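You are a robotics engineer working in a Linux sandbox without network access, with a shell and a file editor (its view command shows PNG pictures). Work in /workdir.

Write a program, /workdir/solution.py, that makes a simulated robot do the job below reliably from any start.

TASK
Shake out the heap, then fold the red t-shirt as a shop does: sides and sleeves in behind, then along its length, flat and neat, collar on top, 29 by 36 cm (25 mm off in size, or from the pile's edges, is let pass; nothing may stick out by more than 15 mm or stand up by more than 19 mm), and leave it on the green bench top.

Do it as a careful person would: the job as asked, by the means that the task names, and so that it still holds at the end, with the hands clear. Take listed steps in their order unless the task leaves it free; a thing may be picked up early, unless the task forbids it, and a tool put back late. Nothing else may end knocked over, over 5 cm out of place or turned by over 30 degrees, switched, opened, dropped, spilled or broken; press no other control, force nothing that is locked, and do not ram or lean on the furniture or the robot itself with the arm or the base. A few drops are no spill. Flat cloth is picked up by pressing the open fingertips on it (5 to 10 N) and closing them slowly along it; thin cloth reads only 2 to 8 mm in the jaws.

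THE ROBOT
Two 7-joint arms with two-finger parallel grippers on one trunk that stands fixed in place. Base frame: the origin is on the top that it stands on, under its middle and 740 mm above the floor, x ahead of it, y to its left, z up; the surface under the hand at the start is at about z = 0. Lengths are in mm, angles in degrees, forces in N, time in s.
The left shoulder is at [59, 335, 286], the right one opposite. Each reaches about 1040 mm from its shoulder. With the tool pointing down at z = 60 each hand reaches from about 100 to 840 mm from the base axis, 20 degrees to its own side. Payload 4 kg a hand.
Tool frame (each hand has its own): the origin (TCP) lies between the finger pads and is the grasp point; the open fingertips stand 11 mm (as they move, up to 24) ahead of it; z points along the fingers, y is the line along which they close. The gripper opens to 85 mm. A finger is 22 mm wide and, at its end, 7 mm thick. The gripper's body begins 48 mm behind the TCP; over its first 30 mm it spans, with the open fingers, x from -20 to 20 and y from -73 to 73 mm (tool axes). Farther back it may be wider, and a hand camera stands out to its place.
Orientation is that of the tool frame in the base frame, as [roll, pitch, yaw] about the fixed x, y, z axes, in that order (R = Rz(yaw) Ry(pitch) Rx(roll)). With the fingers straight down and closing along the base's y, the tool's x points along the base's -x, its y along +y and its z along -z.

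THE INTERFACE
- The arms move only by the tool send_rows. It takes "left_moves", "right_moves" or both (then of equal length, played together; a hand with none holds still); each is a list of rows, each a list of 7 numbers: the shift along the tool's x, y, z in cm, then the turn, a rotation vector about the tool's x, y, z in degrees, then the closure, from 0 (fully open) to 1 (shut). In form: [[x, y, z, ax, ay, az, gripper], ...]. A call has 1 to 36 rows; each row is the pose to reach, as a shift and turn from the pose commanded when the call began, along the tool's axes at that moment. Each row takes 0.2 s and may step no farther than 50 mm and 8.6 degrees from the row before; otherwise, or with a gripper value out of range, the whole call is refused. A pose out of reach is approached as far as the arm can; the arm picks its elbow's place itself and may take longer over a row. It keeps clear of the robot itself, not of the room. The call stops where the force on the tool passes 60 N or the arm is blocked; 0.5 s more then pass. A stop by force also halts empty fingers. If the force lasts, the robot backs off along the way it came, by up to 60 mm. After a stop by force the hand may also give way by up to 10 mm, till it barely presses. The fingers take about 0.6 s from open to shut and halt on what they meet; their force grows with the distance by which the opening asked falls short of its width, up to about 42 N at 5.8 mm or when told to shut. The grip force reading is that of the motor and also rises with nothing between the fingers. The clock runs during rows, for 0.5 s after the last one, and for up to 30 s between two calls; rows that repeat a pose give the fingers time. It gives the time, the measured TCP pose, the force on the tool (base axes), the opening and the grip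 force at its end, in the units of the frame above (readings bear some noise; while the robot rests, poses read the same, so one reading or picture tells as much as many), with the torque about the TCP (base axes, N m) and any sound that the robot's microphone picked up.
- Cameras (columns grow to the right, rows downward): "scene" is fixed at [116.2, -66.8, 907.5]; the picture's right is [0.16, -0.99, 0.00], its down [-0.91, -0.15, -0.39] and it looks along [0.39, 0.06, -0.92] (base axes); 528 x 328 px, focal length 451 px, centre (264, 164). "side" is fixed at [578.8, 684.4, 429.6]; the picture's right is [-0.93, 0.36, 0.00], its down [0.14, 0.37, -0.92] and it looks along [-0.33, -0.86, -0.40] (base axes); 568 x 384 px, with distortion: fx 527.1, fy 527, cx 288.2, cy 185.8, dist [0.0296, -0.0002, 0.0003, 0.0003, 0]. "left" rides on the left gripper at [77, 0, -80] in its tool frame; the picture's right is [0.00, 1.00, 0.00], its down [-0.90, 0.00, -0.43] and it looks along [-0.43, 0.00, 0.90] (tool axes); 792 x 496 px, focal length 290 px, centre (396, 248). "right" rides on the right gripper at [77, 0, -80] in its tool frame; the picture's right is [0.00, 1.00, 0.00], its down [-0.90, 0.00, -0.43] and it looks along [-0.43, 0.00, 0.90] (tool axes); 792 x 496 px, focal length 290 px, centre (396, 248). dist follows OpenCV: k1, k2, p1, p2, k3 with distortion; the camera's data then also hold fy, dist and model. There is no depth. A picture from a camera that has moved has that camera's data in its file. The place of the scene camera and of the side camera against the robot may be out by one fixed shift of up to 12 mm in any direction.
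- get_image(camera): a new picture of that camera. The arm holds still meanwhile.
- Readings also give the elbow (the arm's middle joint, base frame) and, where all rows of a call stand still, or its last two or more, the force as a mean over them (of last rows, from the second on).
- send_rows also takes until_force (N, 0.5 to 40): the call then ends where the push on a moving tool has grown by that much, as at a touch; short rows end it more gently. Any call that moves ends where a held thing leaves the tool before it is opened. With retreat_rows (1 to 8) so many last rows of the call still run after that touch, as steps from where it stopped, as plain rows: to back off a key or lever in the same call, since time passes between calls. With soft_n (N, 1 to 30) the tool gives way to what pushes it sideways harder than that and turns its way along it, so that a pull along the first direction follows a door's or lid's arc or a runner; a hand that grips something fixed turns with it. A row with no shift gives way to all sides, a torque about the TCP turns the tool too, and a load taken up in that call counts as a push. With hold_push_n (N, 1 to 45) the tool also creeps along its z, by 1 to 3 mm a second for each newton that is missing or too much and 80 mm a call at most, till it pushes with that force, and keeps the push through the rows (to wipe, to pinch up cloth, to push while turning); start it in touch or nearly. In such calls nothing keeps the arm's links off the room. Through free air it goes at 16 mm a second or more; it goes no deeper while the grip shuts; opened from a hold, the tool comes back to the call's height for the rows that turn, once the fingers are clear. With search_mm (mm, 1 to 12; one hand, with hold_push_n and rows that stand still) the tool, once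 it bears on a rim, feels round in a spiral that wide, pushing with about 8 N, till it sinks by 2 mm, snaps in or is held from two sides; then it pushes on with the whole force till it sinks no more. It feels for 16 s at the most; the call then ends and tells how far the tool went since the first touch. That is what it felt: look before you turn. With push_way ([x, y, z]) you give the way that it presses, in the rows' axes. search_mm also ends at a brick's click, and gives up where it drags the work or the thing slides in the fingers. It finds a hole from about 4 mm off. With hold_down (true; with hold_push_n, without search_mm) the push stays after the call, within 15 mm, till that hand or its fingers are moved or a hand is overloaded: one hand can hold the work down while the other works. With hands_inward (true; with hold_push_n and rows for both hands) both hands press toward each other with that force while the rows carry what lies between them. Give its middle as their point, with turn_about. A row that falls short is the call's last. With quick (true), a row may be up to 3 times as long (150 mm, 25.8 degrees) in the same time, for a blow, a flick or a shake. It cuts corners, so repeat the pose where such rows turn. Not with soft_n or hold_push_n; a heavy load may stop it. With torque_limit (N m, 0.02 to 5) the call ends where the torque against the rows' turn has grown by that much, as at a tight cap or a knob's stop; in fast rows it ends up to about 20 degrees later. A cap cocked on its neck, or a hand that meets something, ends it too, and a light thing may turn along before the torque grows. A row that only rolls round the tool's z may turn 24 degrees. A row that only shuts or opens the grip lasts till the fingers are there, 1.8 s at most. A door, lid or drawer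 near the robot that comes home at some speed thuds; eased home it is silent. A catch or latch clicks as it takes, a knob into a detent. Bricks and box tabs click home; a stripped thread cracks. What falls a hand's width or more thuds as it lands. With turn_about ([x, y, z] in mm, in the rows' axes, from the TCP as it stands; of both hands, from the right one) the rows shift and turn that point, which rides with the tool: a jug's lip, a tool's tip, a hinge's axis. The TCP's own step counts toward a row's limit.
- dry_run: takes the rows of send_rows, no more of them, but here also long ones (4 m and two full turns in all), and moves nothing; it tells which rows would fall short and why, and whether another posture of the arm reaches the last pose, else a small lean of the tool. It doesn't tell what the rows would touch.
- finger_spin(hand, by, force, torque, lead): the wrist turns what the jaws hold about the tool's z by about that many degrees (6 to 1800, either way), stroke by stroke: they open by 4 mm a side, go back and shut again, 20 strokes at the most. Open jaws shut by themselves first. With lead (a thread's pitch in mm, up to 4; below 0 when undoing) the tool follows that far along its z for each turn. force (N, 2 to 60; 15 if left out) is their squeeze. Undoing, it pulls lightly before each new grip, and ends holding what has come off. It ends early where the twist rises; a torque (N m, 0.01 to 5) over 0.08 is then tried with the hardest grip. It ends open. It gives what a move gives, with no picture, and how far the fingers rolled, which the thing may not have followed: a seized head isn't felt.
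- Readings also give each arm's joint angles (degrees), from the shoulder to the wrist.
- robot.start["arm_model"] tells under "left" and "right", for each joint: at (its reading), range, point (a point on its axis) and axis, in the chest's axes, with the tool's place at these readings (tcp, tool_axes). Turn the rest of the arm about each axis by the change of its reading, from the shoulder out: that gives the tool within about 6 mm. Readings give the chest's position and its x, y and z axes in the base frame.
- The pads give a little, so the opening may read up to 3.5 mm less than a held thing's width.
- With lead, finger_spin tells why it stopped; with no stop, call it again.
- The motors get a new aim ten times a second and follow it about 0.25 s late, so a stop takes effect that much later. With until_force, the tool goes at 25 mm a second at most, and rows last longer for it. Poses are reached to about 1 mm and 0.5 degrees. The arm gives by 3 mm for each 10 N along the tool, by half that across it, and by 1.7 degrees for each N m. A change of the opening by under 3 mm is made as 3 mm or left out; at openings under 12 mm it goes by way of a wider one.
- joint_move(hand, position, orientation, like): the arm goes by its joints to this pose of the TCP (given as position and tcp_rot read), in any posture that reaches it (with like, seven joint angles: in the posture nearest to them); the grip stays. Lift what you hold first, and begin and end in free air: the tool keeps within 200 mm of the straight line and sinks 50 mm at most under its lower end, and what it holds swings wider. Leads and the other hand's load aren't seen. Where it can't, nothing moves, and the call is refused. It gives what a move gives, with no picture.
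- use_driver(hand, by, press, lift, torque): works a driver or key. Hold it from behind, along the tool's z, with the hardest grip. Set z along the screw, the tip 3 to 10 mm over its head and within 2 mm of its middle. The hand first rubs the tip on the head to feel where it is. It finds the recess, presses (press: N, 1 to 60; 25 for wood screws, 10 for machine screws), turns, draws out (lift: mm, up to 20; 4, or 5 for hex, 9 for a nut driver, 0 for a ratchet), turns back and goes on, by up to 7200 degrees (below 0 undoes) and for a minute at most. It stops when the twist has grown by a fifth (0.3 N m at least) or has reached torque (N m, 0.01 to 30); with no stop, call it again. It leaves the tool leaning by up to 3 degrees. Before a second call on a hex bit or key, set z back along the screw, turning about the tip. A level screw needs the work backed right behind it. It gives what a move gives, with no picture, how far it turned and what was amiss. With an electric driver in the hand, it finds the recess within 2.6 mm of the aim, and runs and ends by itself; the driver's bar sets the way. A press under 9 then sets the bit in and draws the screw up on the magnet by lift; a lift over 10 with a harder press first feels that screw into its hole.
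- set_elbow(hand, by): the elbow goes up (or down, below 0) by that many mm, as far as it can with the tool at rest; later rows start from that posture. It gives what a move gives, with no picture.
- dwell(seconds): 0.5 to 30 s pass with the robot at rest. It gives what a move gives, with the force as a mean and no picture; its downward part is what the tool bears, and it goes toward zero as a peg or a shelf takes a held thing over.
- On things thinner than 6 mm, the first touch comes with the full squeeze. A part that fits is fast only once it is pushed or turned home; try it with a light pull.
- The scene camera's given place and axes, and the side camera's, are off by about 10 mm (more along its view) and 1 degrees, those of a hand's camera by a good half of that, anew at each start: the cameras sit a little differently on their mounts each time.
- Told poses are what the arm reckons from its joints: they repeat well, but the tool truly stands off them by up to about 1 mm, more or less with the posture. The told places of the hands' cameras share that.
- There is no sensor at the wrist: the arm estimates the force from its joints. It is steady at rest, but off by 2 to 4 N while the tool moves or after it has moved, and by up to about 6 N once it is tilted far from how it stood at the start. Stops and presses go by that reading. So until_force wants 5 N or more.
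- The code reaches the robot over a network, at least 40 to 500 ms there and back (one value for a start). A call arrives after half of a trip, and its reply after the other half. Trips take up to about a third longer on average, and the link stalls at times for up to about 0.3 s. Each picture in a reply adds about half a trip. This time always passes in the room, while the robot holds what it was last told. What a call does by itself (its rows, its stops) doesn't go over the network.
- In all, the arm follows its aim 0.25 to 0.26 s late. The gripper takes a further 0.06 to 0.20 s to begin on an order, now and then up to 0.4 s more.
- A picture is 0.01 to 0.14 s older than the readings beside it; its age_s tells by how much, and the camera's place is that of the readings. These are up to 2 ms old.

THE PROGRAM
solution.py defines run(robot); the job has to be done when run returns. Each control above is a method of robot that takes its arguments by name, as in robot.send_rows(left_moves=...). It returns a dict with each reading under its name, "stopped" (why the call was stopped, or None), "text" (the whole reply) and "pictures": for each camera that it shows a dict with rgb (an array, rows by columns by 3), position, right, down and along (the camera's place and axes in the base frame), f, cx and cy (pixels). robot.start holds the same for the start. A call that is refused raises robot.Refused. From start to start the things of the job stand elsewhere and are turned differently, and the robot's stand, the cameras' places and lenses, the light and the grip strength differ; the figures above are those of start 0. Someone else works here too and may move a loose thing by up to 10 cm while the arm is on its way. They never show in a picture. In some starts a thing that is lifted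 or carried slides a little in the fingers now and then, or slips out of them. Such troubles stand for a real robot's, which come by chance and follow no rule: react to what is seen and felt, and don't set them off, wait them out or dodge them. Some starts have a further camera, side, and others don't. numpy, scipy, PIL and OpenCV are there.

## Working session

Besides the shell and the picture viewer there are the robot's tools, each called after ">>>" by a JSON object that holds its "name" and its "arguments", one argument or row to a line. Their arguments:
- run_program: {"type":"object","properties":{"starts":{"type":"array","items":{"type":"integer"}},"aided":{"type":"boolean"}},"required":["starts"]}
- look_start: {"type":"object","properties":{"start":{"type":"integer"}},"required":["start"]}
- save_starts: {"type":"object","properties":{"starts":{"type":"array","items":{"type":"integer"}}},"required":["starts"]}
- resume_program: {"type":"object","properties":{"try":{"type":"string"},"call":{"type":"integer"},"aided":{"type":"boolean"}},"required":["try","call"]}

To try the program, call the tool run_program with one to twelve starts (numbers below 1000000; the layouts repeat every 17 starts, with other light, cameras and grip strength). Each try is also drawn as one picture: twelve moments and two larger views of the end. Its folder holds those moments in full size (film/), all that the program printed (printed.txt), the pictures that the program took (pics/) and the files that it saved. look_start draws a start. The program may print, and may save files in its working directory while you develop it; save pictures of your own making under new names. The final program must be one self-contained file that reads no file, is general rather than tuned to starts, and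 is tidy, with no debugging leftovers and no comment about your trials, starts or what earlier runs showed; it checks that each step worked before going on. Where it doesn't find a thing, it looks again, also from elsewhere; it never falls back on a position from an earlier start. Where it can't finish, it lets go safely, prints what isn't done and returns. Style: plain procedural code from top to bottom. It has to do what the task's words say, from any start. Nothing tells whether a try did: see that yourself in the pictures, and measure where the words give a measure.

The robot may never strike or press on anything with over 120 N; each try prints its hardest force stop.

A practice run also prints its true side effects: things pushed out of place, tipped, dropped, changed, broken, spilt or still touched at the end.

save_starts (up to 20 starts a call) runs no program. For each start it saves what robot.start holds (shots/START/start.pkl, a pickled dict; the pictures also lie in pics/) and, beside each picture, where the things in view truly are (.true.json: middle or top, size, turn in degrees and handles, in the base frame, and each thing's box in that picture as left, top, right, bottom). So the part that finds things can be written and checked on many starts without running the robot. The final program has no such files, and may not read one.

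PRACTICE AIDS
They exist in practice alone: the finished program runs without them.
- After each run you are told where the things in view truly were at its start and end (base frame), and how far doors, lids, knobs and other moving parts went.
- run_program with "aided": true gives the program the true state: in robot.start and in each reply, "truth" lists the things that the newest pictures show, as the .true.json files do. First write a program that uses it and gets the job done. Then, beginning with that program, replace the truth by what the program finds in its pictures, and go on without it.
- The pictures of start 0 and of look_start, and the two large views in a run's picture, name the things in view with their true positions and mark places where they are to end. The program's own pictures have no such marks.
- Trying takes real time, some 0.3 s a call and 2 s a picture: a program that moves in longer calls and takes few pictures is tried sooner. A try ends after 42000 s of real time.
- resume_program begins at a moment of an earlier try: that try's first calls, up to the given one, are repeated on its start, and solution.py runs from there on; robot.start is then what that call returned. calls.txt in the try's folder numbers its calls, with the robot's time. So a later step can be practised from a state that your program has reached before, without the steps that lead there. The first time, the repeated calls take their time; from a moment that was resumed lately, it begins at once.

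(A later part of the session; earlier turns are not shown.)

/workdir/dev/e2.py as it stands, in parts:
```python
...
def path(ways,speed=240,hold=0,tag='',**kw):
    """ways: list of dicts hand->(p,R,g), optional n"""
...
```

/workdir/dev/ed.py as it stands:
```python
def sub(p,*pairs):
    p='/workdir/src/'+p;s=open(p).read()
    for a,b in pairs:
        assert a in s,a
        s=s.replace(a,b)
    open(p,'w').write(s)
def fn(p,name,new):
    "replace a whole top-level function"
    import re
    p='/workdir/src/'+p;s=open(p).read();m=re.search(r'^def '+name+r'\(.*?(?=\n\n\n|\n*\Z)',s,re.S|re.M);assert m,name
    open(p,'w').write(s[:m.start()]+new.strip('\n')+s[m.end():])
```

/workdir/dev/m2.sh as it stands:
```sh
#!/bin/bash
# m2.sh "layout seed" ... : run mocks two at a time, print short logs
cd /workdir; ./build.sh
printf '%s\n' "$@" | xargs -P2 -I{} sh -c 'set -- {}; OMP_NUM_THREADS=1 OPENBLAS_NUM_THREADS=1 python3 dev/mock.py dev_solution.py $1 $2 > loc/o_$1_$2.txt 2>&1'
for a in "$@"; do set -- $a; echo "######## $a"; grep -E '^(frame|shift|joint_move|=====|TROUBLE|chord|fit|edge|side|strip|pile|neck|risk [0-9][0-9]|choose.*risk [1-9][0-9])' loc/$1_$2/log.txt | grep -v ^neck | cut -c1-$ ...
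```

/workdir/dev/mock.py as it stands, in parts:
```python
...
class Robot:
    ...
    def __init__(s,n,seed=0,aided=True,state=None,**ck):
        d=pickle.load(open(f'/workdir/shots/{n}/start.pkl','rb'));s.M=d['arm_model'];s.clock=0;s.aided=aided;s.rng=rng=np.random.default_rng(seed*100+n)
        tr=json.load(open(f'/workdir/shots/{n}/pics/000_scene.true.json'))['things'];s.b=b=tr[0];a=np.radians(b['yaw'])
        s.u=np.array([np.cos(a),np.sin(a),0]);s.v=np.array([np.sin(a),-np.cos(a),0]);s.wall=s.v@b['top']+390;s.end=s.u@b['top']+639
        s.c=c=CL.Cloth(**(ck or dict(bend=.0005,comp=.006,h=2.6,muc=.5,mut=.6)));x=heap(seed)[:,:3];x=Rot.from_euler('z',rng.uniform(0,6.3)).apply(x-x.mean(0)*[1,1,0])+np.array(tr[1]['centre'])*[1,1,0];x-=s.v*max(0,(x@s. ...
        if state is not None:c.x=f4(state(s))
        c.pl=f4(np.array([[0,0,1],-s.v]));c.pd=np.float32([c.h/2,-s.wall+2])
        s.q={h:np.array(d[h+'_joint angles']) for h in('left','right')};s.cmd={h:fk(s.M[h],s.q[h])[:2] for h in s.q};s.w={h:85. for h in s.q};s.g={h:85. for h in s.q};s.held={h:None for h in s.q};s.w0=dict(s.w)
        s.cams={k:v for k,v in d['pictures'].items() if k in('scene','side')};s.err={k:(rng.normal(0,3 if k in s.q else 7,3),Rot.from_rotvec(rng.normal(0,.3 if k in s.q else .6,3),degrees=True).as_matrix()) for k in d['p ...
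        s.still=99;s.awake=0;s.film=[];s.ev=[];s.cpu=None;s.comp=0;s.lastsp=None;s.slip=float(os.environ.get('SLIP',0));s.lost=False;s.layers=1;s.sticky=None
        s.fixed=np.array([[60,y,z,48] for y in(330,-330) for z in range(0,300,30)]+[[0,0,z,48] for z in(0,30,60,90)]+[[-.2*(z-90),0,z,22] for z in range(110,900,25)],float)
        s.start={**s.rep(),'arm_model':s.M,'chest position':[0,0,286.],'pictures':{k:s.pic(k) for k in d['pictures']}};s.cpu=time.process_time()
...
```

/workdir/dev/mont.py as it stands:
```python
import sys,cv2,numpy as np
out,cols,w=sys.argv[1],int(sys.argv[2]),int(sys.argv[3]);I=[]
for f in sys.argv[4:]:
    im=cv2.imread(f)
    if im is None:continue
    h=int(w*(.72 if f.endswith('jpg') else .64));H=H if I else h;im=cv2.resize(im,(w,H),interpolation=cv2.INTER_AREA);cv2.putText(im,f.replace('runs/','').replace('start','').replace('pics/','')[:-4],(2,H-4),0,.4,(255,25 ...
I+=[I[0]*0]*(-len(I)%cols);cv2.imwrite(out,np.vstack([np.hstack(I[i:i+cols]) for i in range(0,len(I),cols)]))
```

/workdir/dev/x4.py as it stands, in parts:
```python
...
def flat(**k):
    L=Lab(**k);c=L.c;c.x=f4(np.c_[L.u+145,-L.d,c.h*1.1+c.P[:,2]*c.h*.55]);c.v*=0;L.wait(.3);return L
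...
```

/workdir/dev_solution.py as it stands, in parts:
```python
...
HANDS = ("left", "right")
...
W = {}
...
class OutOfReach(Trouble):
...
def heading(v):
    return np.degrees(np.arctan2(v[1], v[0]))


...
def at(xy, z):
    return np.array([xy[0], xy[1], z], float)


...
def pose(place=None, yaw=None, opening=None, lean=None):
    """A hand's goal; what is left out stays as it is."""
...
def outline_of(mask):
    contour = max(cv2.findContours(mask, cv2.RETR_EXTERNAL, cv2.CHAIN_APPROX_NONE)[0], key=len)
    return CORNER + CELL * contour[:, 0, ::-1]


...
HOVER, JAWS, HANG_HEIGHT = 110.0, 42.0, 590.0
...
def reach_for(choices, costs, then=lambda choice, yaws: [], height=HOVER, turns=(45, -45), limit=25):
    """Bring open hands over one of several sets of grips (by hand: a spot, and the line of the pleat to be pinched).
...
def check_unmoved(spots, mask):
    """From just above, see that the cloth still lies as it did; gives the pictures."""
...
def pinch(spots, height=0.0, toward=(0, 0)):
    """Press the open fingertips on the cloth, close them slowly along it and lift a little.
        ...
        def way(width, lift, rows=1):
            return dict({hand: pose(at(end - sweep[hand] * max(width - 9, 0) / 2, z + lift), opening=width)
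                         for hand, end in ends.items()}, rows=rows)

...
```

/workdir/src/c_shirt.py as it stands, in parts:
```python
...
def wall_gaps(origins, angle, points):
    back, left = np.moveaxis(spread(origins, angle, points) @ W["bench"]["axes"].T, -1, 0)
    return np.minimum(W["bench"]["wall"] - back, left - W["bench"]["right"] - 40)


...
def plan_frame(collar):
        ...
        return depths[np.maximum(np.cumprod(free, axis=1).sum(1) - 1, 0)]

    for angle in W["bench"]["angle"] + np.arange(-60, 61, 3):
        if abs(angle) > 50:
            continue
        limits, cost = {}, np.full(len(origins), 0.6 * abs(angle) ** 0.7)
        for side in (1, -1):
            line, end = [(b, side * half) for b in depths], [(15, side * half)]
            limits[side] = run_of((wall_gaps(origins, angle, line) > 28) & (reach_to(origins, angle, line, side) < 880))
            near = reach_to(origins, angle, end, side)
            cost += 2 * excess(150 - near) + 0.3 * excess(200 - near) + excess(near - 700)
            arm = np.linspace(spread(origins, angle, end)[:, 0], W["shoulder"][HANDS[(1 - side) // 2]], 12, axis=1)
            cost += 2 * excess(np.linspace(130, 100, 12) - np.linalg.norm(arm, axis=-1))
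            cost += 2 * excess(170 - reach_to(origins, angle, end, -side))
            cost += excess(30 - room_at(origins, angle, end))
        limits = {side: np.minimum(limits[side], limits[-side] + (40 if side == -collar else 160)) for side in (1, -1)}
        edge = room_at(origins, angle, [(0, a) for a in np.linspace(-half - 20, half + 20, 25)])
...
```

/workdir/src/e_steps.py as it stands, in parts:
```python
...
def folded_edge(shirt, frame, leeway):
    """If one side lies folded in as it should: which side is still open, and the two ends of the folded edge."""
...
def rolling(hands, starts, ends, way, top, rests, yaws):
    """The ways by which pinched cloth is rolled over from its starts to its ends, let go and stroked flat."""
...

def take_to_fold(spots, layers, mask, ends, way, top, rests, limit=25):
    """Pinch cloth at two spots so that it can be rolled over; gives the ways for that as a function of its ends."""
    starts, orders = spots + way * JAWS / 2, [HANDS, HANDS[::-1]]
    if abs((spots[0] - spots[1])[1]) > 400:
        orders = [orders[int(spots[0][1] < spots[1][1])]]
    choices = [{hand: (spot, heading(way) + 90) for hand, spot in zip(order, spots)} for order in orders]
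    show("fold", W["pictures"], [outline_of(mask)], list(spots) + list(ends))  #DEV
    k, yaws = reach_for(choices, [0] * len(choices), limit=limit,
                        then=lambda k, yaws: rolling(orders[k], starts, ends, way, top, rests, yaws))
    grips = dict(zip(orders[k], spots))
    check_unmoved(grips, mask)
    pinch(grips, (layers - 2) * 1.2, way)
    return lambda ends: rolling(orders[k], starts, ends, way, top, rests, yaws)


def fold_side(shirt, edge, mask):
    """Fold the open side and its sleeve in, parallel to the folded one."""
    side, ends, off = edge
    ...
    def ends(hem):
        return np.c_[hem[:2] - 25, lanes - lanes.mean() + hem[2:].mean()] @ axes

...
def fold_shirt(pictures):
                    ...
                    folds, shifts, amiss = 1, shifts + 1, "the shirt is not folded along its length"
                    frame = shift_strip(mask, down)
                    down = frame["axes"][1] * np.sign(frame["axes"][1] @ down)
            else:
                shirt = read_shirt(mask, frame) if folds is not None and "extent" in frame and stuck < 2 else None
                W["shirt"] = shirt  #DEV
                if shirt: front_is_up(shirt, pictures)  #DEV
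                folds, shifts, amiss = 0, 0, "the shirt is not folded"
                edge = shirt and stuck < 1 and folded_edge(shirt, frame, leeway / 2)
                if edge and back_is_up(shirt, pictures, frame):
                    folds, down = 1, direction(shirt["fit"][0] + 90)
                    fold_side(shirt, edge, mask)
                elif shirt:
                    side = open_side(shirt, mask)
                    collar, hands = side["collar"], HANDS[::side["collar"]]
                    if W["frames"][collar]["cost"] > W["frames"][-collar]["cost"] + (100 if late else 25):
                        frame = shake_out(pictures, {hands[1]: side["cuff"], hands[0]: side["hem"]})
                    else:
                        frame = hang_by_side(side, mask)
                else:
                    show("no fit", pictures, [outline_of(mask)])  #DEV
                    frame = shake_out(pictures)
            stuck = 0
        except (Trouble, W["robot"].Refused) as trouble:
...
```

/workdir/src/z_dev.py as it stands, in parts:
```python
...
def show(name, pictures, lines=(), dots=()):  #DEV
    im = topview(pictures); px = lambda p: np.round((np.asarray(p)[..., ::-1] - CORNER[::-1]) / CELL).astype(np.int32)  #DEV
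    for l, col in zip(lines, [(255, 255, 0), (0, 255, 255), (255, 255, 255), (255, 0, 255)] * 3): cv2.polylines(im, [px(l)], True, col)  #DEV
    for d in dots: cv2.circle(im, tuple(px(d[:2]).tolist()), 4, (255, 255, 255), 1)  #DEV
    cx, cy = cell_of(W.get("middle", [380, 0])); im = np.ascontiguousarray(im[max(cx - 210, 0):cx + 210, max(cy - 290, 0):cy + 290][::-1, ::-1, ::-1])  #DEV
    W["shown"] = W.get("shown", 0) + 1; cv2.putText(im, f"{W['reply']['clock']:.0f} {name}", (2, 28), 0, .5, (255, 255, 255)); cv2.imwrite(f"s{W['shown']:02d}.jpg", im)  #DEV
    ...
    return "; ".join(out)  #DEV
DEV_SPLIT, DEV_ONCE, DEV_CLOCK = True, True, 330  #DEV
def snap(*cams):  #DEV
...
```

```bash
cd /workdir; cat dev/cloth.py | cut -c1-200 | head -150
```

```text
import numpy as np,cv2
from scipy.spatial import Delaunay
from jit import *
f4=lambda a:np.ascontiguousarray(np.c_[a,np.zeros(len(a))],np.float32)
@jit
def boxes(x:V,v:V,el:I,k:int,n:int,lo:V,hi:V,vm:float,dt:float,pad:float):
    for e in range(n):
        a=1e9;b=-1e9
        for j in range(k):
            i=el[e*k+j];p=x[i];q=p+(v[i]-vm)*dt
            a=min(a,min(p,q));b=max(b,max(p,q))
        lo[e]=a-pad;hi[e]=b+pad
@jit
def sweep(lo:V,hi:V,kl:F,kh:F,ids:I,n:int,ne:int,nt:int,el:I,rest:V,out:I,cap:int):
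    m=0
    for a in range(n):
        la=lo[a];ha=hi[a];top=kh[a];ia=ids[a]
        for b in range(a+1,n):
            if kl[b]>top:break
            if anylt(min(ha-lo[b],hi[b]-la),0.0):continue
            ib=ids[b];p=ia;q=ib
            if ne>0:
                i0=el[p*2];i1=el[p*2+1];j0=el[q*2];j1=el[q*2+1]
                if i0==j0 or i0==j1 or i1==j0 or i1==j1:continue
                i2=j0;i3=j1
            else:
                if p<nt:p=ib;q=ia
                if p<nt or q>=nt:continue
                i0=p-nt;i1=el[q*3];i2=el[q*3+1];i3=el[q*3+2]
                if i0==i1 or i0==i2 or i0==i3:continue
            if m<cap:
                out[m*4]=i0;out[m*4+1]=i1;out[m*4+2]=i2;out[m*4+3]=i3;m+=1
    return m
@jit
def narrow(x:V,v:V,gh:I,c:I,n:int,ee:int,ci:I,cw:V,cn:V,m:int,cap:int,h:float,dt:float):
    for k in range(n):
        i0=c[k*4];i1=c[k*4+1];i2=c[k*4+2];i3=c[k*4+3]
        if ee>0:
            d1=x[i1]-x[i0];d2=x[i3]-x[i2];r=x[i0]-x[i2]
            a=dot(d1,d1);e=dot(d2,d2);b=dot(d1,d2);f=dot(d2,r);g=dot(d1,r);den=a*e-b*b+1.0
            s=(b*f-g*e)/den
            if s<-0.05 or s>1.05:continue
            t=(a*f-b*g)/den
            if t<-0.05 or t>1.05:continue
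            s=min(max(s,0.0),1.0);t=min(max((b*s+f)/e,0.0),1.0);s=min(max((b*t-g)/a,0.0),1.0)
            w0=1.0-s;w1=s;w2=t-1.0;w3=-t;nn=r+d1*s-d2*t
        else:
            d1=x[i2]-x[i1];d2=x[i3]-x[i1];r=x[i0]-x[i1]
            a=dot(d1,d1);e=dot(d2,d2);b=dot(d1,d2);f=dot(d2,r);g=dot(d1,r);den=a*e-b*b+0.001
            s=(g*e-b*f)/den;t=(a*f-b*g)/den
            if min(min(s,t),1.0-s-t)<-0.25:continue
            if s<0.0:s=0.0;t=min(max(f/e,0.0),1.0)
            elif t<0.0:t=0.0;s=min(max(g/a,0.0),1.0)
            elif s+t>1.0:t=min(max((f-g-b+a)/(a+e-b-b),0.0),1.0);s=1.0-t
            w0=1.0;w1=s+t-1.0;w2=-s;w3=-t;nn=r-d1*s-d2*t
        dd=sqrt(dot(nn,nn)+1e-9);nn=nn/dd
        vr=dot(nn,v[i0]*w0+v[i1]*w1+v[i2]*w2+v[i3]*w3)
        if dd+min(vr,0.0)*dt*1.5>h+1.5:continue
        if m<cap:
            ci[m*4]=i0;ci[m*4+1]=i1;ci[m*4+2]=i2;ci[m*4+3]=i3
            cw[m*4]=w0;cw[m*4+1]=w1;cw[m*4+2]=w2;cw[m*4+3]=w3;cn[m]=nn;m+=1
    return m
@jit
def untangle(x:V,lo:V,hi:V,kl:F,kh:F,ids:I,n:int,nt:int,T:I,ed:I,eo:I,gh:I,G:V):
    m=0
    for a in range(n):
        la=lo[a];ha=hi[a];top=kh[a];ia=ids[a]
        for b in range(a+1,n):
            if kl[b]>top:break
            if anylt(min(ha-lo[b],hi[b]-la),0.0):continue
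            p=ia;q=ids[b]
            if p<nt:p=q;q=ia
            if p<nt or q>=nt:continue
            p-=nt;i0=ed[p*2];i1=ed[p*2+1];j0=T[q*3];j1=T[q*3+1];j2=T[q*3+2]
            if i0==j0 or i0==j1 or i0==j2 or i1==j0 or i1==j1 or i1==j2:continue
            d1=x[j1]-x[j0];d2=x[j2]-x[j0];nn=cross(d1,d2);r=x[i0]-x[j0];E=x[i1]-x[i0];en=dot(E,nn)
            t=-dot(r,nn)/(en+1e-9)
            if t<0.0 or t>1.0:continue
            r=r+E*t;k=dot(nn,nn)+1e-9;s=dot(cross(r,d2),nn)/k;u=dot(cross(d1,r),nn)/k
            if min(min(s,u),1.0-s-u)<0.0:continue
            m+=1;gh[i0]=4;gh[i1]=4;gh[j0]=4;gh[j1]=4;gh[j2]=4;g=0.0
            for j in range(2):
                if eo[p*2+j]>=0:
                    o=x[eo[p*2+j]]-x[i0];M=cross(E,o);R=cross(nn,M);R=R/sqrt(dot(R,R)+1e-9)
                    if dot(cross(E,R),M)<0.0:R=-R
                    g+=R-nn*dot(E,R)/(en+1e-9)
            g=g/sqrt(dot(g,g)+1.0)
            G[i0]+=g*(1.0-t);G[i1]+=g*t;G[j0]-=g*(1.0-s-u);G[j1]-=g*s;G[j2]-=g*u
    return m
@jit
def sub(x:V,v:V,xp:V,w:V,nr:V,n:int,ed:I,el:F,ne:int,be:I,bw:V,nb:int,ci:I,cw:V,cn:V,nc:int,pl:V,pd:F,npl:int,sp:V,sv:V,sr:F,si:I,ns:int,steps:int,dt:float,h:float,muc:float,mut:float,comp:float,drag:
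    for it in range(steps):
        for i in range(n):
            u=v[i];xp[i]=x[i]
            if w[i]>0.0:
                un=dot(u,nr[i])
                u=u*(1.0-damp*dt)+vec(0,0,-9810)*dt-nr[i]*un*min((abs(un)+300.0)*drag*dt,0.5)
            x[i]=x[i]+u*dt
        for k in range(nb):
            i0=be[k*4];i1=be[k*4+1];i2=be[k*4+2];i3=be[k*4+3]
            b=bw[k*2];w0=lane(b,0);w1=lane(b,1);w2=lane(b,2);w3=lane(b,3)
            d=(x[i0]*w0+x[i1]*w1+x[i2]*w2+x[i3]*w3)*bw[k*2+1]
            d=d+(d-(xp[i0]*w0+xp[i1]*w1+xp[i2]*w2+xp[i3]*w3)*bw[k*2+1])*20.0
            x[i0]-=d*w0*w[i0];x[i1]-=d*w1*w[i1];x[i2]-=d*w2*w[i2];x[i3]-=d*w3*w[i3]
        for k in range(ne):
            i0=ed[k*2];i1=ed[k*2+1];d=x[i1]-x[i0];w0=w[i0];w1=w[i1]
            e=1.0-el[k]*rsqrt(dot(d,d)+1e-6)
            d=d*(max(e,0.0)+min(e,0.0)*comp)/(w0+w1+1e-6)
            x[i0]+=d*w0;x[i1]-=d*w1
        for k in range(nc):
            i0=ci[k*4];i1=ci[k*4+1];i2=ci[k*4+2];i3=ci[k*4+3]
            w0=cw[k*4];w1=cw[k*4+1];w2=cw[k*4+2];w3=cw[k*4+3];nn=cn[k]
            r=x[i0]*w0+x[i1]*w1+x[i2]*w2+x[i3]*w3;e=h-dot(r,nn)
            if e>0.0:
                d=r-(xp[i0]*w0+xp[i1]*w1+xp[i2]*w2+xp[i3]*w3);un=dot(d,nn)
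                e=min(e,max(max(-un,0.0)+0.05,e-h*0.4))
                d=d-nn*un
                d=(nn*e-d*min(1.0,muc*e*rsqrt(dot(d,d)+1e-12)))/(w0*w0*w[i0]+w1*w1*w[i1]+w2*w2*w[i2]+w3*w3*w[i3]+0.05)
                x[i0]+=d*w0*w[i0];x[i1]+=d*w1*w[i1];x[i2]+=d*w2*w[i2];x[i3]+=d*w3*w[i3]
        for k in range(ns):
            i=si[k*2];j=si[k*2+1];d=x[i]-sp[j]-sv[j]*dt*tofloat(it);e=sqrt(dot(d,d)+1e-6)
            if e<sr[j]:x[i]+=d*min(sr[j]-e,1.0)/e*w[i]
        for i in range(n):
            p=x[i]
            if w[i]>0.0:
                for k in range(npl):
                    nn=pl[k];e=pd[k]-dot(p,nn)
                    if e>0.0:
                        d=p-xp[i];d=d-nn*dot(d,nn)
                        p=p+nn*e-d*min(1.0,mut*e*rsqrt(dot(d,d)+1e-12))
                x[i]=p
            v[i]=(p-xp[i])/dt
@jit
def near(x:V,n:int,sp:V,sr:F,m:int,out:I,cap:int,pad:float):
    c=0
    for j in range(m):
        p=sp[j];r=sr[j]+pad;r=r*r
        for i in range(n):
            d=x[i]-p
            if dot(d,d)<r and c<cap:out[c*2]=i;out[c*2+1]=j;c+=1
    return c
@jit
def normals(x:V,n:int,t:I,nt:int,nr:V):
    for i in range(n):nr[i]=0.0
    for k in range(nt):
        a=t[k*3];b=t[k*3+1];c=t[k*3+2];d=cross(x[b]-x[a],x[c]-x[a]);nr[a]+=d;nr[b]+=d;nr[c]+=d
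    for i in range(n):nr[i]=nr[i]/sqrt(dot(nr[i],nr[i])+1.0)
@jit
def raster(p:V,col:V,t:I,nt:int,img:V,zb:F,W:int,H:int):
    for k in range(nt):
```

```bash
cd /workdir; grep -n "def __init__" -A3 dev/cloth.py | cut -c1-200
python3 - <<'E'
s=open('dev/mock.py').read()
s=s.replace("dict(bend=.0005,comp=.006,h=2.6,muc=.5,mut=.6)","(dict(bend=.0005,comp=.006,h=2.6,muc=.5,mut=.6) if os.environ.get('HUNG') else dict(h=2.6))")
open('dev/mock.py','w').write(s)
E
(N=40 timeout 560 dev/m2.sh "0 1" "6 1" 2>&1 | cut -c1-170)
```

```text
194:    def __init__(s,S=SHAPE,bend=0.0035,h=2.6,muc=.4,mut=.6,comp=.15,drag=.0015,damp=.6,res=24):
195-        s.S=S;s.P,s.T,s.side=mesh(S,res);P=s.P;s.n=n=len(P);s.par=(h,muc,mut,comp,drag,damp);s.h=h
196-        E={}
197-        for k,t in enumerate(s.T):
######## 0 1
frame 1 {'cost': 6, 'origin': [172, -160], 'angle': 9, 'extent': 511} [585, 495]
frame -1 {'cost': 47, 'origin': [220, 68], 'angle': 0, 'extent': 465} [485, 485]
frame 0 {'cost': 9, 'origin': [208, -160], 'angle': 0, 'extent': 530} [500, 500]
===== None 17.8
chord 467 True
chord 571 True
choose 1 of 4 risk 15 rows 47 left room 7 row 21 at [708, 190, 470, 90, 0, 0, 0]; right room 6 row 21 at [708, -510, 470, -90, 0, 0, 0]
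risk 15 left room 6 row 4 at [708, 178, 502, 90, 0, 0, 0]; right room 6 row 4 at [708, -498, 502, -90, 0, 0, 0]
===== 0 98.0
fit [(1589, np.float64(1.0), [50, 603, -397]), (285, np.float64(0.41), [116, 555, -63]), (188, np.float64(0.36), [166, 269, 165])]
edge [-367, 352] bow 50 share 1.0
side 1 1.0 0.0 turn -44
side -1 1.0 0.0 turn 160
chord 545 True
chord 550 True
choose 1 of 4 risk 15 rows 50 left room 7 row 24 at [708, 190, 470, 90, 0, 0, 0]; right room 6 row 24 at [708, -510, 470, -90, 0, 0, 0]
risk 15 left room 6 row 4 at [708, 183, 502, 90, 0, 0, 0]; right room 6 row 4 at [708, -503, 502, -90, 0, 0, 0]
===== 0 177.3
fit [(1480, np.float64(1.0), [134, 544, 88]), (318, np.float64(0.44), [68, 519, -247]), (192, np.float64(0.35), [17, 226, -516])]
edge [-287, 351] bow 58 share 1.0
side 1 1.0 0.0 turn -154
side -1 1.0 0.0 turn 51
choose 1 of 4 risk 11 rows 64 right short 4 row 12 at [218, -501, 0, -132, 42, -4, -5] q [-47, 31, 2, 145, -22, 5, -61]; right joint 4 0 row 10 at [21
choose 27 of 108 risk 11 rows 64 right short 4 row 12 at [218, -501, 0, -132, 42, -4, -5] q [-47, 31, 2, 145, -22, 5, -61]; right joint 4 0 row 10 at 
===== 0 207.1
fit [(1489, np.float64(1.0), [193, 254, 217]), (830, np.float64(0.7), [346, 252, -449]), (344, np.float64(0.44), [124, 546, -4])]
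edge [6, -135] bow 29 share 1.0
side 1 0.0 0.8 turn 167
side -1 1.0 1.0 turn -5
===== 0 235.9
fit [(1425, np.float64(0.99), [188, 256, 216]), (761, np.float64(0.69), [340, 189, -445]), (354, np.float64(0.47), [124, 510, -30])]
edge [-1, 13] bow 4 share 0.99
===== 1 254.5
strip [695, 273] [15, 4] [17, 5] widths [259, 260, 262, 264, 266, 270, 273, 277, 279]
choose 4 of 8 risk 23 rows 45 arms -7 row/balls [29, 10, 10] at [412, -279, 85, 11, 0, 0, 0] [229, -300, 85, 11, 0, 0, 0]
choose 108 of 216 risk 23 rows 45 arms -7 row/balls [29, 10, 10] at [412, -279, 85, 11, 0, 0, 0] [229, -300, 85, 11, 0, 0, 0]
choose 108 of 216 risk 23 rows 45 arms -7 row/balls [29, 10, 10] at [412, -279, 85, 11, 0, 0, 0] [229, -300, 85, 11, 0, 0, 0]
shift [159, -174] 11 to [179, -170] 11 2
===== 1 268.9
strip [702, 275] [20, 2] [20, 6] widths [264, 264, 266, 267, 269, 273, 274, 279, 280]
Not done: dev.
clock 293 awake 197 compute 36.6 real 228
######## 6 1
frame 1 {'cost': 9, 'origin': [160, -172], 'angle': 15, 'extent': 511} [590, 435]
frame -1 {'cost': 66, 'origin': [226, -16], 'angle': 0, 'extent': 425} [430, 430]
frame 0 {'cost': 10, 'origin': [142, -220], 'angle': 0, 'extent': 545} [515, 515]
===== None 19.9
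chord 299 True
chord 599 True
choose 1 of 4 risk 13 rows 47 left room 7 row 18 at [657, 130, 522, 90, 0, 0, 0]; right room 7 row 18 at [657, -570, 522, -90, 0, 0, 0]
risk 13 left room 7 row 3 at [657, 147, 523, 90, 0, 0, 0]; right room 7 row 3 at [657, -587, 523, -90, 0, 0, 0]
===== 0 99.6
fit [(1528, np.float64(1.0), [129, 512, 4]), (303, np.float64(0.43), [64, 462, -325]), (161, np.float64(0.34), [15, 176, -560])]
edge [-312, 366] bow 41 share 1.0
side 1 1.0 0.0 turn -154
side -1 1.0 0.0 turn 59
choose 3 of 4 risk 12 rows 85 left room 7 row 56 at [658, 250, 560, -75, 42, 0, 0]; right joint 4 3 row 34 at [188, -559, 33, -130, 42, -1, -1]; right
choose 81 of 108 risk 12 rows 85 left room 7 row 56 at [658, 250, 560, -75, 42, 0, 0]; right joint 4 3 row 34 at [188, -559, 33, -130, 42, -1, -1]; ri
===== 0 130.2
fit [(1293, np.float64(0.86), [198, 215, 217]), (544, np.float64(0.51), [126, 526, 11]), (739, np.float64(0.65), [347, 226, -443])]
edge [1, -135] bow 26 share 0.86
side 1 0.0 0.76 turn 163
side -1 1.0 0.98 turn 1
choose 2 of 4 risk 11 rows 75 left room 9 row 46 at [655, 258, 560, -75, 42, 0, 0]; right room 8 row 51 at [657, -346, 405, 105, 42, 0, 0]
choose 54 of 108 risk 11 rows 75 left room 9 row 46 at [655, 258, 560, -75, 42, 0, 0]; right room 8 row 51 at [657, -346, 405, 105, 42, 0, 0]
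===== 0 157.9
fit [(1287, np.float64(0.97), [189, 226, 206]), (359, np.float64(0.45), [120, 497, -33]), (620, np.float64(0.64), [346, 184, -467])]
edge [-13, 51] bow 4 share 0.97
side 1 0.0 0.0 turn 166
side -1 1.0 0.97 turn 6
choose 2 of 4 risk 11 rows 76 left room 8 row 47 at [656, 256, 560, -75, 42, 0, 0]; right room 8 row 52 at [657, -344, 405, 105, 42, 0, 0]
choose 54 of 108 risk 11 rows 76 left room 8 row 47 at [656, 256, 560, -75, 42, 0, 0]; right room 8 row 52 at [657, -344, 405, 105, 42, 0, 0]
===== 0 183.9
fit [(1063, np.float64(0.88), [191, 223, 208]), (387, np.float64(0.48), [129, 487, -18]), (587, np.float64(0.61), [350, 218, -469])]
edge [-13, 19] bow 4 share 0.88
side 1 0.6 0.0 turn 165
side -1 1.0 1.0 turn 4
choose 2 of 4 risk 11 rows 75 left room 8 row 46 at [656, 255, 560, -75, 42, 0, 0]; right room 8 row 51 at [656, -343, 405, 105, 42, 0, 0]
choose 54 of 108 risk 11 rows 75 left room 8 row 46 at [656, 255, 560, -75, 42, 0, 0]; right room 8 row 51 at [656, -343, 405, 105, 42, 0, 0]
===== 0 211.6
fit [(1462, np.float64(1.0), [192, 220, 210]), (750, np.float64(0.67), [344, 197, -454]), (324, np.float64(0.45), [128, 486, -18])]
edge [-12, 17] bow 3 share 1.0
side 1 0.0 0.0 turn 166
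Not done: the shirt is not folded.
clock 344 awake 224 compute 58.7 real 279
```

```bash
cd /workdir; cat dev/ed.py; python3 - <<'E'
import sys; sys.path.insert(0,'dev')
from ed import *
fn('e_steps.py','rolling','''def rolling(hands, starts, ends, way, top, rests, yaws, splay):
    """The ways by which pinched cloth is rolled over from its starts to its ends, let go and stroked flat.

    The hand that is farther out leans its wrist away from the other one by the splay.
    """
    peaks = np.minimum(top, 0.38 * (ends - starts) @ way)
    slopes = peaks[:, None] * way / 0.78
    yaws = {hand: yaw + (heading(way) - yaw) % 180 - 90 for hand, yaw in yaws.items()}
    leans = np.outer(starts[:, 0] == starts[:, 0].max(), splay * way * np.sign(way[1]))

    def stage(spots, heights, opening=0, **pace):
        return dict({hand: pose(at(spot, height), yaws[hand], opening, lean)
                     for hand, spot, height, lean in zip(hands, spots, heights, leans)}, **pace)

    return [stage(starts + slopes, peaks, speed=200), stage(ends - slopes, peaks, speed=220),
            stage(ends, rests, speed=130), stage(ends + 10 * way, rests, JAWS, rows=4),
            stage(ends + 60 * way, rests + 4, JAWS, rows=3), stage(ends + 65 * way, [HOVER] * 2, JAWS)]
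''')
fn('e_steps.py','take_to_fold','''def take_to_fold(spots, layers, mask, ends, way, top, rests, limit=25):
    """Pinch cloth at two spots so that it can be rolled over; gives the ways for that as a function of its ends."""
    starts, options = spots + way * JAWS / 2, list(itertools.product((HANDS, HANDS[::-1]), (0, 11)))
    if abs((spots[0] - spots[1])[1]) > 400:
        options = [(HANDS if spots[0][1] > spots[1][1] else HANDS[::-1], 0)]
    choices = [{hand: (spot, heading(way) + 90) for hand, spot in zip(hands, spots)} for hands, _ in options]

    def ways(k, yaws, ends=ends):
        return rolling(options[k][0], starts, ends, way, top, rests, yaws, options[k][1])

    show("fold", W["pictures"], [outline_of(mask)], list(spots) + list(ends))  #DEV
    k, yaws = reach_for(choices, [splay for _, splay in options], ways, limit=limit)
    grips = dict(zip(options[k][0], spots))
    check_unmoved(grips, mask)
    pinch(grips, (layers - 2) * 1.2, way)
    return lambda ends: ways(k, yaws, ends)
''')
sub('c_shirt.py',("(wall_gaps(origins, angle, line) > 28)","(wall_gaps(origins, angle, line) > (30 if collar else 40))"))
sub('e_steps.py',("(100 if late else 25)","(100 if late else 25 + 40 * DEV_ONCE)"),("folded_edge(shirt, frame, leeway / 2)","folded_edge(shirt, frame, leeway / 2 + 8 * DEV_ONCE)"))
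sub('z_dev.py',("True, True, 330","True, True, 270"))
E
HUNG=2 N=12 dev/m2.sh "0 1" "13 1" "1 1" "4 1" 2>&1 | cut -c1-200
```

```text
def sub(p,*pairs):
    p='/workdir/src/'+p;s=open(p).read()
    for a,b in pairs:
        assert a in s,a
        s=s.replace(a,b)
    open(p,'w').write(s)
def fn(p,name,new):
    "replace a whole top-level function"
    import re
    p='/workdir/src/'+p;s=open(p).read();m=re.search(r'^def '+name+r'\(.*?(?=\n\n\n|\n*\Z)',s,re.S|re.M);assert m,name
    open(p,'w').write(s[:m.start()]+new.strip('\n')+s[m.end():])
######## 0 1
frame 1 {'cost': 6, 'origin': [172, -160], 'angle': 9, 'extent': 511} [585, 490]
frame -1 {'cost': 47, 'origin': [220, 68], 'angle': 0, 'extent': 465} [485, 485]
frame 0 {'cost': 12, 'origin': [196, -160], 'angle': 0, 'extent': 530} [500, 500]
===== 0 25.7
fit [(1467, np.float64(1.0), [189, 255, 237]), (784, np.float64(0.69), [341, 199, -425]), (340, np.float64(0.46), [126, 511, -6])]
edge [11, 6] bow 10 share 1.0
===== 1 44.2
strip [663, 269] [7, 4] [3, 5] widths [238, 255, 259, 261, 268, 270, 279, 268, 252]
===== 2 67.0
pile [311, 293] [2, 3] [6, 3] widths [292, 298, 292, 280]
Not done: dev.
clock 67 awake 21 compute 14.0 real 44
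######## 13 1
frame 1 {'cost': 52, 'origin': [118, -172], 'angle': 15, 'extent': 511} [585, 425]
frame -1 {'cost': 121, 'origin': [112, 116], 'angle': -15, 'extent': 511} [430, 590]
frame 0 {'cost': 24, 'origin': [100, -220], 'angle': 9, 'extent': 530} [560, 440]
===== 0 24.2
fit [(1382, np.float64(0.97), [195, 158, 231]), (780, np.float64(0.69), [348, 173, -434]), (406, np.float64(0.49), [129, 448, 15])]
edge [9, 13] bow 8 share 0.97
choose 0 of 4 risk 25 rows 36 left room -11 row 32 at [123, 25, 18, -75, 42, 0, 0]
choose 0 of 108 risk 25 rows 36 left room -11 row 32 at [123, 25, 18, -75, 42, 0, 0]
choose 0 of 108 risk 25 rows 36 left room -11 row 32 at [123, 25, 18, -75, 42, 0, 0]
risk 25 left room -11 row 2 at [123, 25, 18, -75, 42, 0, 0]
===== 1 43.3
strip [667, 286] [17, 5] [2, 3] widths [272, 273, 271, 275, 280, 290, 288, 281, 267]
The shirt is shaken out and folded.
clock 66 awake 24 compute 16.1 real 52
######## 1 1
frame 1 {'cost': 738, 'origin': [238, 248], 'angle': 42, 'extent': 343} [345, 360]
frame -1 {'cost': 862, 'origin': [244, 224], 'angle': 45, 'extent': 354} [375, 355]
frame 0 {'cost': 308, 'origin': [292, 224], 'angle': 39, 'extent': 302} [295, 250]
joint_move left [-49, 2, -2, 76, 0, 99, 95] [-48, 2, 0, 76, 0, 99, 95] 29.5
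===== 0 31.2
fit [(859, np.float64(0.96), [221, 51, 600]), (403, np.float64(0.52), [162, 387, 524]), (468, np.float64(0.75), [312, 16, -17])]
edge [57, 69] bow 15 share 0.96
side 1 0.0 0.0 turn -177
side -1 0.75 1.0 turn 5
choose 3 of 4 risk 51 rows 57 left room 12 row 36 at [302, 692, 315, -48, 42, 0, 0]; right short 48 row 8 at [603, 210, 110, -53, 42, -7, 9] q [45, 74
choose 84 of 108 risk 37 rows 57 left room 12 row 36 at [302, 692, 315, -48, 42, 0, 0]; right short 35 row 11 at [603, 210, 0, -53, 42, 4, 18] q [38, 
joint_move left [-59, 3, -13, 75, 1, 99, 95] [-48, 2, 0, 76, 0, 99, 95] 61.0
Not done: the shirt is not folded.
clock 290 awake 208 compute 22.1 real 345
######## 4 1

clock 19 awake 0 compute 0.1 real 2
Traceback (most recent call last):
  File "/workdir/dev/mock.py", line 190, in <module>
    try:m.run(r)
        ~~~~~^^^
  File "/workdir/dev_solution.py", line 1364, in run
    W["frames"] = {collar: plan_frame(collar) for collar in (1, -1, 0)}
                           ~~~~~~~~~~^^^^^^^^
  File "/workdir/dev_solution.py", line 772, in plan_frame
    k = cost.argmin()
ValueError: attempt to get argmin of an empty sequence
```

```bash
cd /workdir; for d in 1_1 4_1; do head -22 loc/$d/log.txt | cut -c1-260; done; python3 dev/mont.py v/a.png 3 520 loc/1_1/s01.jpg loc/1_1/film.png loc/4_1/film.png; cat dev/pl.py | cut -c1-220
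```

```text
perch {'left': array([490., 330.]), 'right': array([392.34018716,   2.34018716])}
#survey:522 rows 30 clock 6.7 dt 6.7 real -0 miss 0  
    l [490, 330, 250, 22, 85, 0, 0] F [-0.0, 0.7, 0.1] w 85.0 q [-12, 20, -16, 92, 6, 69, -28]
    r [392, 2, 250, 22, 85, 0, 0] F [1.0, -0.8, -0.2] w 85.0 q [54, 24, 13, 85, -6, 72, -17]
    T [[428, 155, 1], [558, 217, 1], [616, 438, 32], [443, 262, 1]] [601, 190, 1] 0.28 105
#survey:527 rows 11 clock 9.6 dt 2.9 real 0 miss 0  
    l [490, 330, 380, 102, 85, 0, 0] F [1.5, -0.9, 0.1] w 85.0 q [-1, 16, -2, 72, 0, 92, -103]
    r [392, 2, 380, 102, 85, 0, 0] F [1.1, -1.6, 0.4] w 85.0 q [43, 22, -3, 64, 1, 94, 57]
    T [[428, 155, 1], [558, 217, 1], [616, 438, 32], [443, 262, 1]] [601, 190, 1] 0.28 105
#survey:527 rows 22 clock 15.1 dt 5.5 real 0 miss 0  
    l [490, 330, 380, -58, 85, 0, 0] F [1.0, 0.2, -0.3] w 85.0 q [-19, 18, -29, 71, 9, 92, 50]
    r [392, 2, 380, -58, 85, 0, 0] F [-0.7, 0.4, -1.0] w 85.0 q [62, 23, 28, 64, -10, 95, -94]
    T [[428, 155, 1], [558, 217, 1], [616, 438, 32], [443, 262, 1]] [601, 190, 1] 0.28 105
#survey:527 rows 11 clock 18.4 dt 3.3 real 0 miss 0  
    l [490, 330, 380, 22, 85, 0, 0] F [-0.6, -0.9, -0.8] w 85.0 q [-10, 17, -14, 72, 4, 92, -26]
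    r [392, 2, 380, 22, 85, 0, 0] F [0.0, -0.4, -1.3] w 85.0 q [52, 22, 12, 64, -5, 94, -19]
    T [[428, 155, 1], [558, 217, 1], [616, 438, 32], [443, 262, 1]] [601, 190, 1] 0.28 105
bench [45.05, 320.47, 737.87, -437.23, 341.19, -1.82, 2.39, -4.45, 0.46, 0.06, -0.14, 2.54, -3.77, 0.32, 0.36, 0.36, -0.36] [  58  610 1381  363] 1.24
lane [(507, [360, 200]), (366, [340, 260]), (316, [400, 320]), (352, [380, 400]), (375, [360, 400])]
lane [(615, [300, 300]), (492, [340, 360]), (416, [360, 420]), (444, [300, 460]), (446, [280, 460])]
frame 1 {'cost': 738, 'origin': [238, 248], 'angle': 42, 'extent': 343} [345, 360]
frame -1 {'cost': 862, 'origin': [244, 224], 'angle': 45, 'extent': 354} [375, 355]
perch {'left': array([483.4673338, 255.3312836]), 'right': array([389.39911054, -53.60132783])}
#survey:522 rows 30 clock 6.7 dt 6.7 real -0 miss 0  
    l [483, 255, 250, 15, 85, 0, 0] F [-0.5, 0.5, -0.5] w 85.0 q [-4, 20, -19, 92, 7, 69, -32]
    r [389, -54, 250, 15, 85, 0, 0] F [-0.7, 0.7, 0.5] w 85.0 q [37, 19, -4, 92, 2, 69, -26]
    T [[345, 221, 1], [486, 189, 1], [667, 329, 32], [422, 296, 1]] [503, 142, 1] 0.27 105
#survey:527 rows 11 clock 9.6 dt 2.9 real 0 miss 0  
    l [483, 255, 380, 95, 85, 0, 0] F [0.4, 0.7, -0.1] w 85.0 q [6, 16, -5, 72, 1, 92, -106]
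    r [389, -54, 380, 95, 85, 0, 0] F [0.3, -1.1, -0.5] w 85.0 q [27, 17, -18, 72, 5, 92, 50]
    T [[345, 221, 1], [486, 189, 1], [667, 329, 32], [422, 296, 1]] [503, 142, 1] 0.27 105
#survey:527 rows 22 clock 15.1 dt 5.5 real 0 miss 0  
    l [483, 255, 380, -65, 85, 0, 0] F [0.5, -1.6, 1.1] w 85.0 q [-12, 19, -33, 71, 10, 93, 46]
    r [389, -54, 380, -65, 85, 0, 0] F [1.5, 0.7, 0.2] w 85.0 q [45, 16, 7, 72, -2, 92, -103]
    T [[345, 221, 1], [486, 189, 1], [667, 329, 32], [422, 296, 1]] [503, 142, 1] 0.27 105
#survey:527 rows 11 clock 18.4 dt 3.3 real 0 miss 0  
    l [483, 255, 380, 15, 85, 0, 0] F [-0.7, 0.7, 0.0] w 85.0 q [-2, 17, -18, 72, 5, 92, -30]
    r [389, -54, 380, 15, 85, 0, 0] F [1.1, -2.0, 2.9] w 85.0 q [36, 16, -5, 72, 2, 92, -26]
    T [[345, 221, 1], [486, 189, 1], [667, 329, 32], [422, 296, 1]] [503, 142, 1] 0.27 105
bench [44.99, 662.35, 688.72, -486.46, 292.48, 1.98, -2.15, -4.72, 0.03, -0.67, 0.03, -0.74, 0.79, -1.19, -0.14, -0.35, -0.15] [ 108  853 1473  434] 1.31
lane [(1189, [420, 120]), (1039, [440, 200]), (894, [460, 280]), (723, [480, 340]), (582, [520, 400])]
lane [(1294, [400, 240]), (1150, [400, 300]), (984, [400, 360]), (796, [400, 420]), (629, [480, 460])]
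"""planning-only harness: synthetic room for a layout"""
import sys,pickle,json,numpy as np,cv2,importlib.util,os
os.chdir('/tmp')
sp=importlib.util.spec_from_file_location('sol','/workdir/dev_solution.py');S=importlib.util.module_from_spec(sp);sp.loader.exec_module(S);S.log=lambda *a:None;W=S.W
LAY=[0,5,9,12,6,16,13,3,1,4,7,14]
def setup(n):
    d=pickle.load(open(f'/workdir/shots/{n}/start.pkl','rb'));b=json.load(open(f'/workdir/shots/{n}/pics/000_scene.true.json'))['things'][0]
    W.clear();W.update(reply=dict(d),cast={},fix={});S.load_arms(d);ang=S.wrap(b['yaw']-90);ax=S.axes_of(ang);c=ax@b['top'][:2]
    W['bench']=B=dict(angle=ang,axes=ax,front=c[0]-390,wall=c[0]+390,right=c[1]-639,left=c[1]+639)
    back,left=np.moveaxis(S.GRID@ax.T,-1,0);strip=(back>B['front'])&(back<B['wall'])&(left>B['right']);W['top']=strip&(left<B['left']);W['area']=strip&(left<B['left']+85)
    free=(strip&(left<B['left']+60)&(np.hypot(back-B['wall']+263,left-B['left']+1140)>112)).astype(np.uint8)
    for x,y,r in((60,330,50),(60,-330,50),(0,0,60)):free[np.hypot(S.GRID[...,0]-x,S.GRID[...,1]-y)<r]=0
    W['room']=2*(cv2.distanceTransform(free,2,5)-cv2.distanceTransform(1-free,2,5))
def put(h,p,yaw,opening=85,lean=(0,0)):
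    "teleport a hand"
    W['state'][h]=np.r_[p,yaw,opening,lean].astype(float);az=S.azimuth(h,p);W['reply'][h+'_joint angles']=[-az,18,0,58,0,98,float(S.wrap(az-yaw))]
    pl,t=S.tool_poses(h,np.tile(W['state'][h],(8,1)));W['reply'][h+'_joint angles']=S.follow(h,pl[None],t.as_matrix()[None])[0][0,-1]
def px(p):p=np.asarray(p,float);return np.int32(np.stack([240-p[...,1]/3.2,290-p[...,0]/3.2],-1))
def canvas(label):
    Y,X=np.meshgrid((240-np.arange(480))*3.2,(290-np.arange(360))*3.2);c=S.cell_of(np.dstack([X,Y]));im=np.where((W['room'][c]>0)[...,None],np.where(W['top'][c][...,None],[70,110,70],[40,70,110]),[30,30,30]).astype(np.ui
    cv2.putText(im,label,(2,14),0,.5,(255,255,255));return im
def sheet(ims,cols=4):
    ims=ims+[ims[0]*0]*(-len(ims)%cols);cv2.imwrite('/workdir/v/a.png',np.vstack([np.hstack(ims[i:i+cols]) for i in range(0,len(ims),cols)]))
def shape(f,collar):
    if not collar:return S.spread(f['origin'][None],f['angle'],[(0,-395),(0,395),(460,170),(460,-170)])[0]
    return S.spread(f['origin'][None],f['angle'],np.c_[np.clip(S.OUTLINE[:,0]+145,0,f['extent']),collar*(360-S.OUTLINE[:,1])])[0]
def job(n):
    import time;setup(n);t=time.time();F={c:S.plan_frame(c) for c in(1,-1,0)};t=time.time()-t;im=canvas(f"{n}");L=S.plan_lane()
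    for i,(c,col) in enumerate(((1,(80,80,255)),(-1,(255,200,80)),(0,(80,255,255)))):
        f=F[c];cv2.polylines(im,[px(shape(f,c))],True,col);cv2.putText(im,f"c{f['cost']:.0f} e{f['extent']:.0f} a{f['angle']:.0f} lim {f['limits']['left']} {f['limits']['right']} F3 {S.last_fold_cost(f['origin'][None],f[
    cv2.polylines(im,[px(S.spread(L['origin'][None],L['angle'],[(0,-420),(0,420)])[0])],False,(255,255,255));return im[:330],t
if __name__=='__main__':
    import multiprocessing as mp
    with mp.Pool(2) as p:R=p.map(job,LAY)
    sheet([r[0] for r in R],3);print(R[0][1])
```

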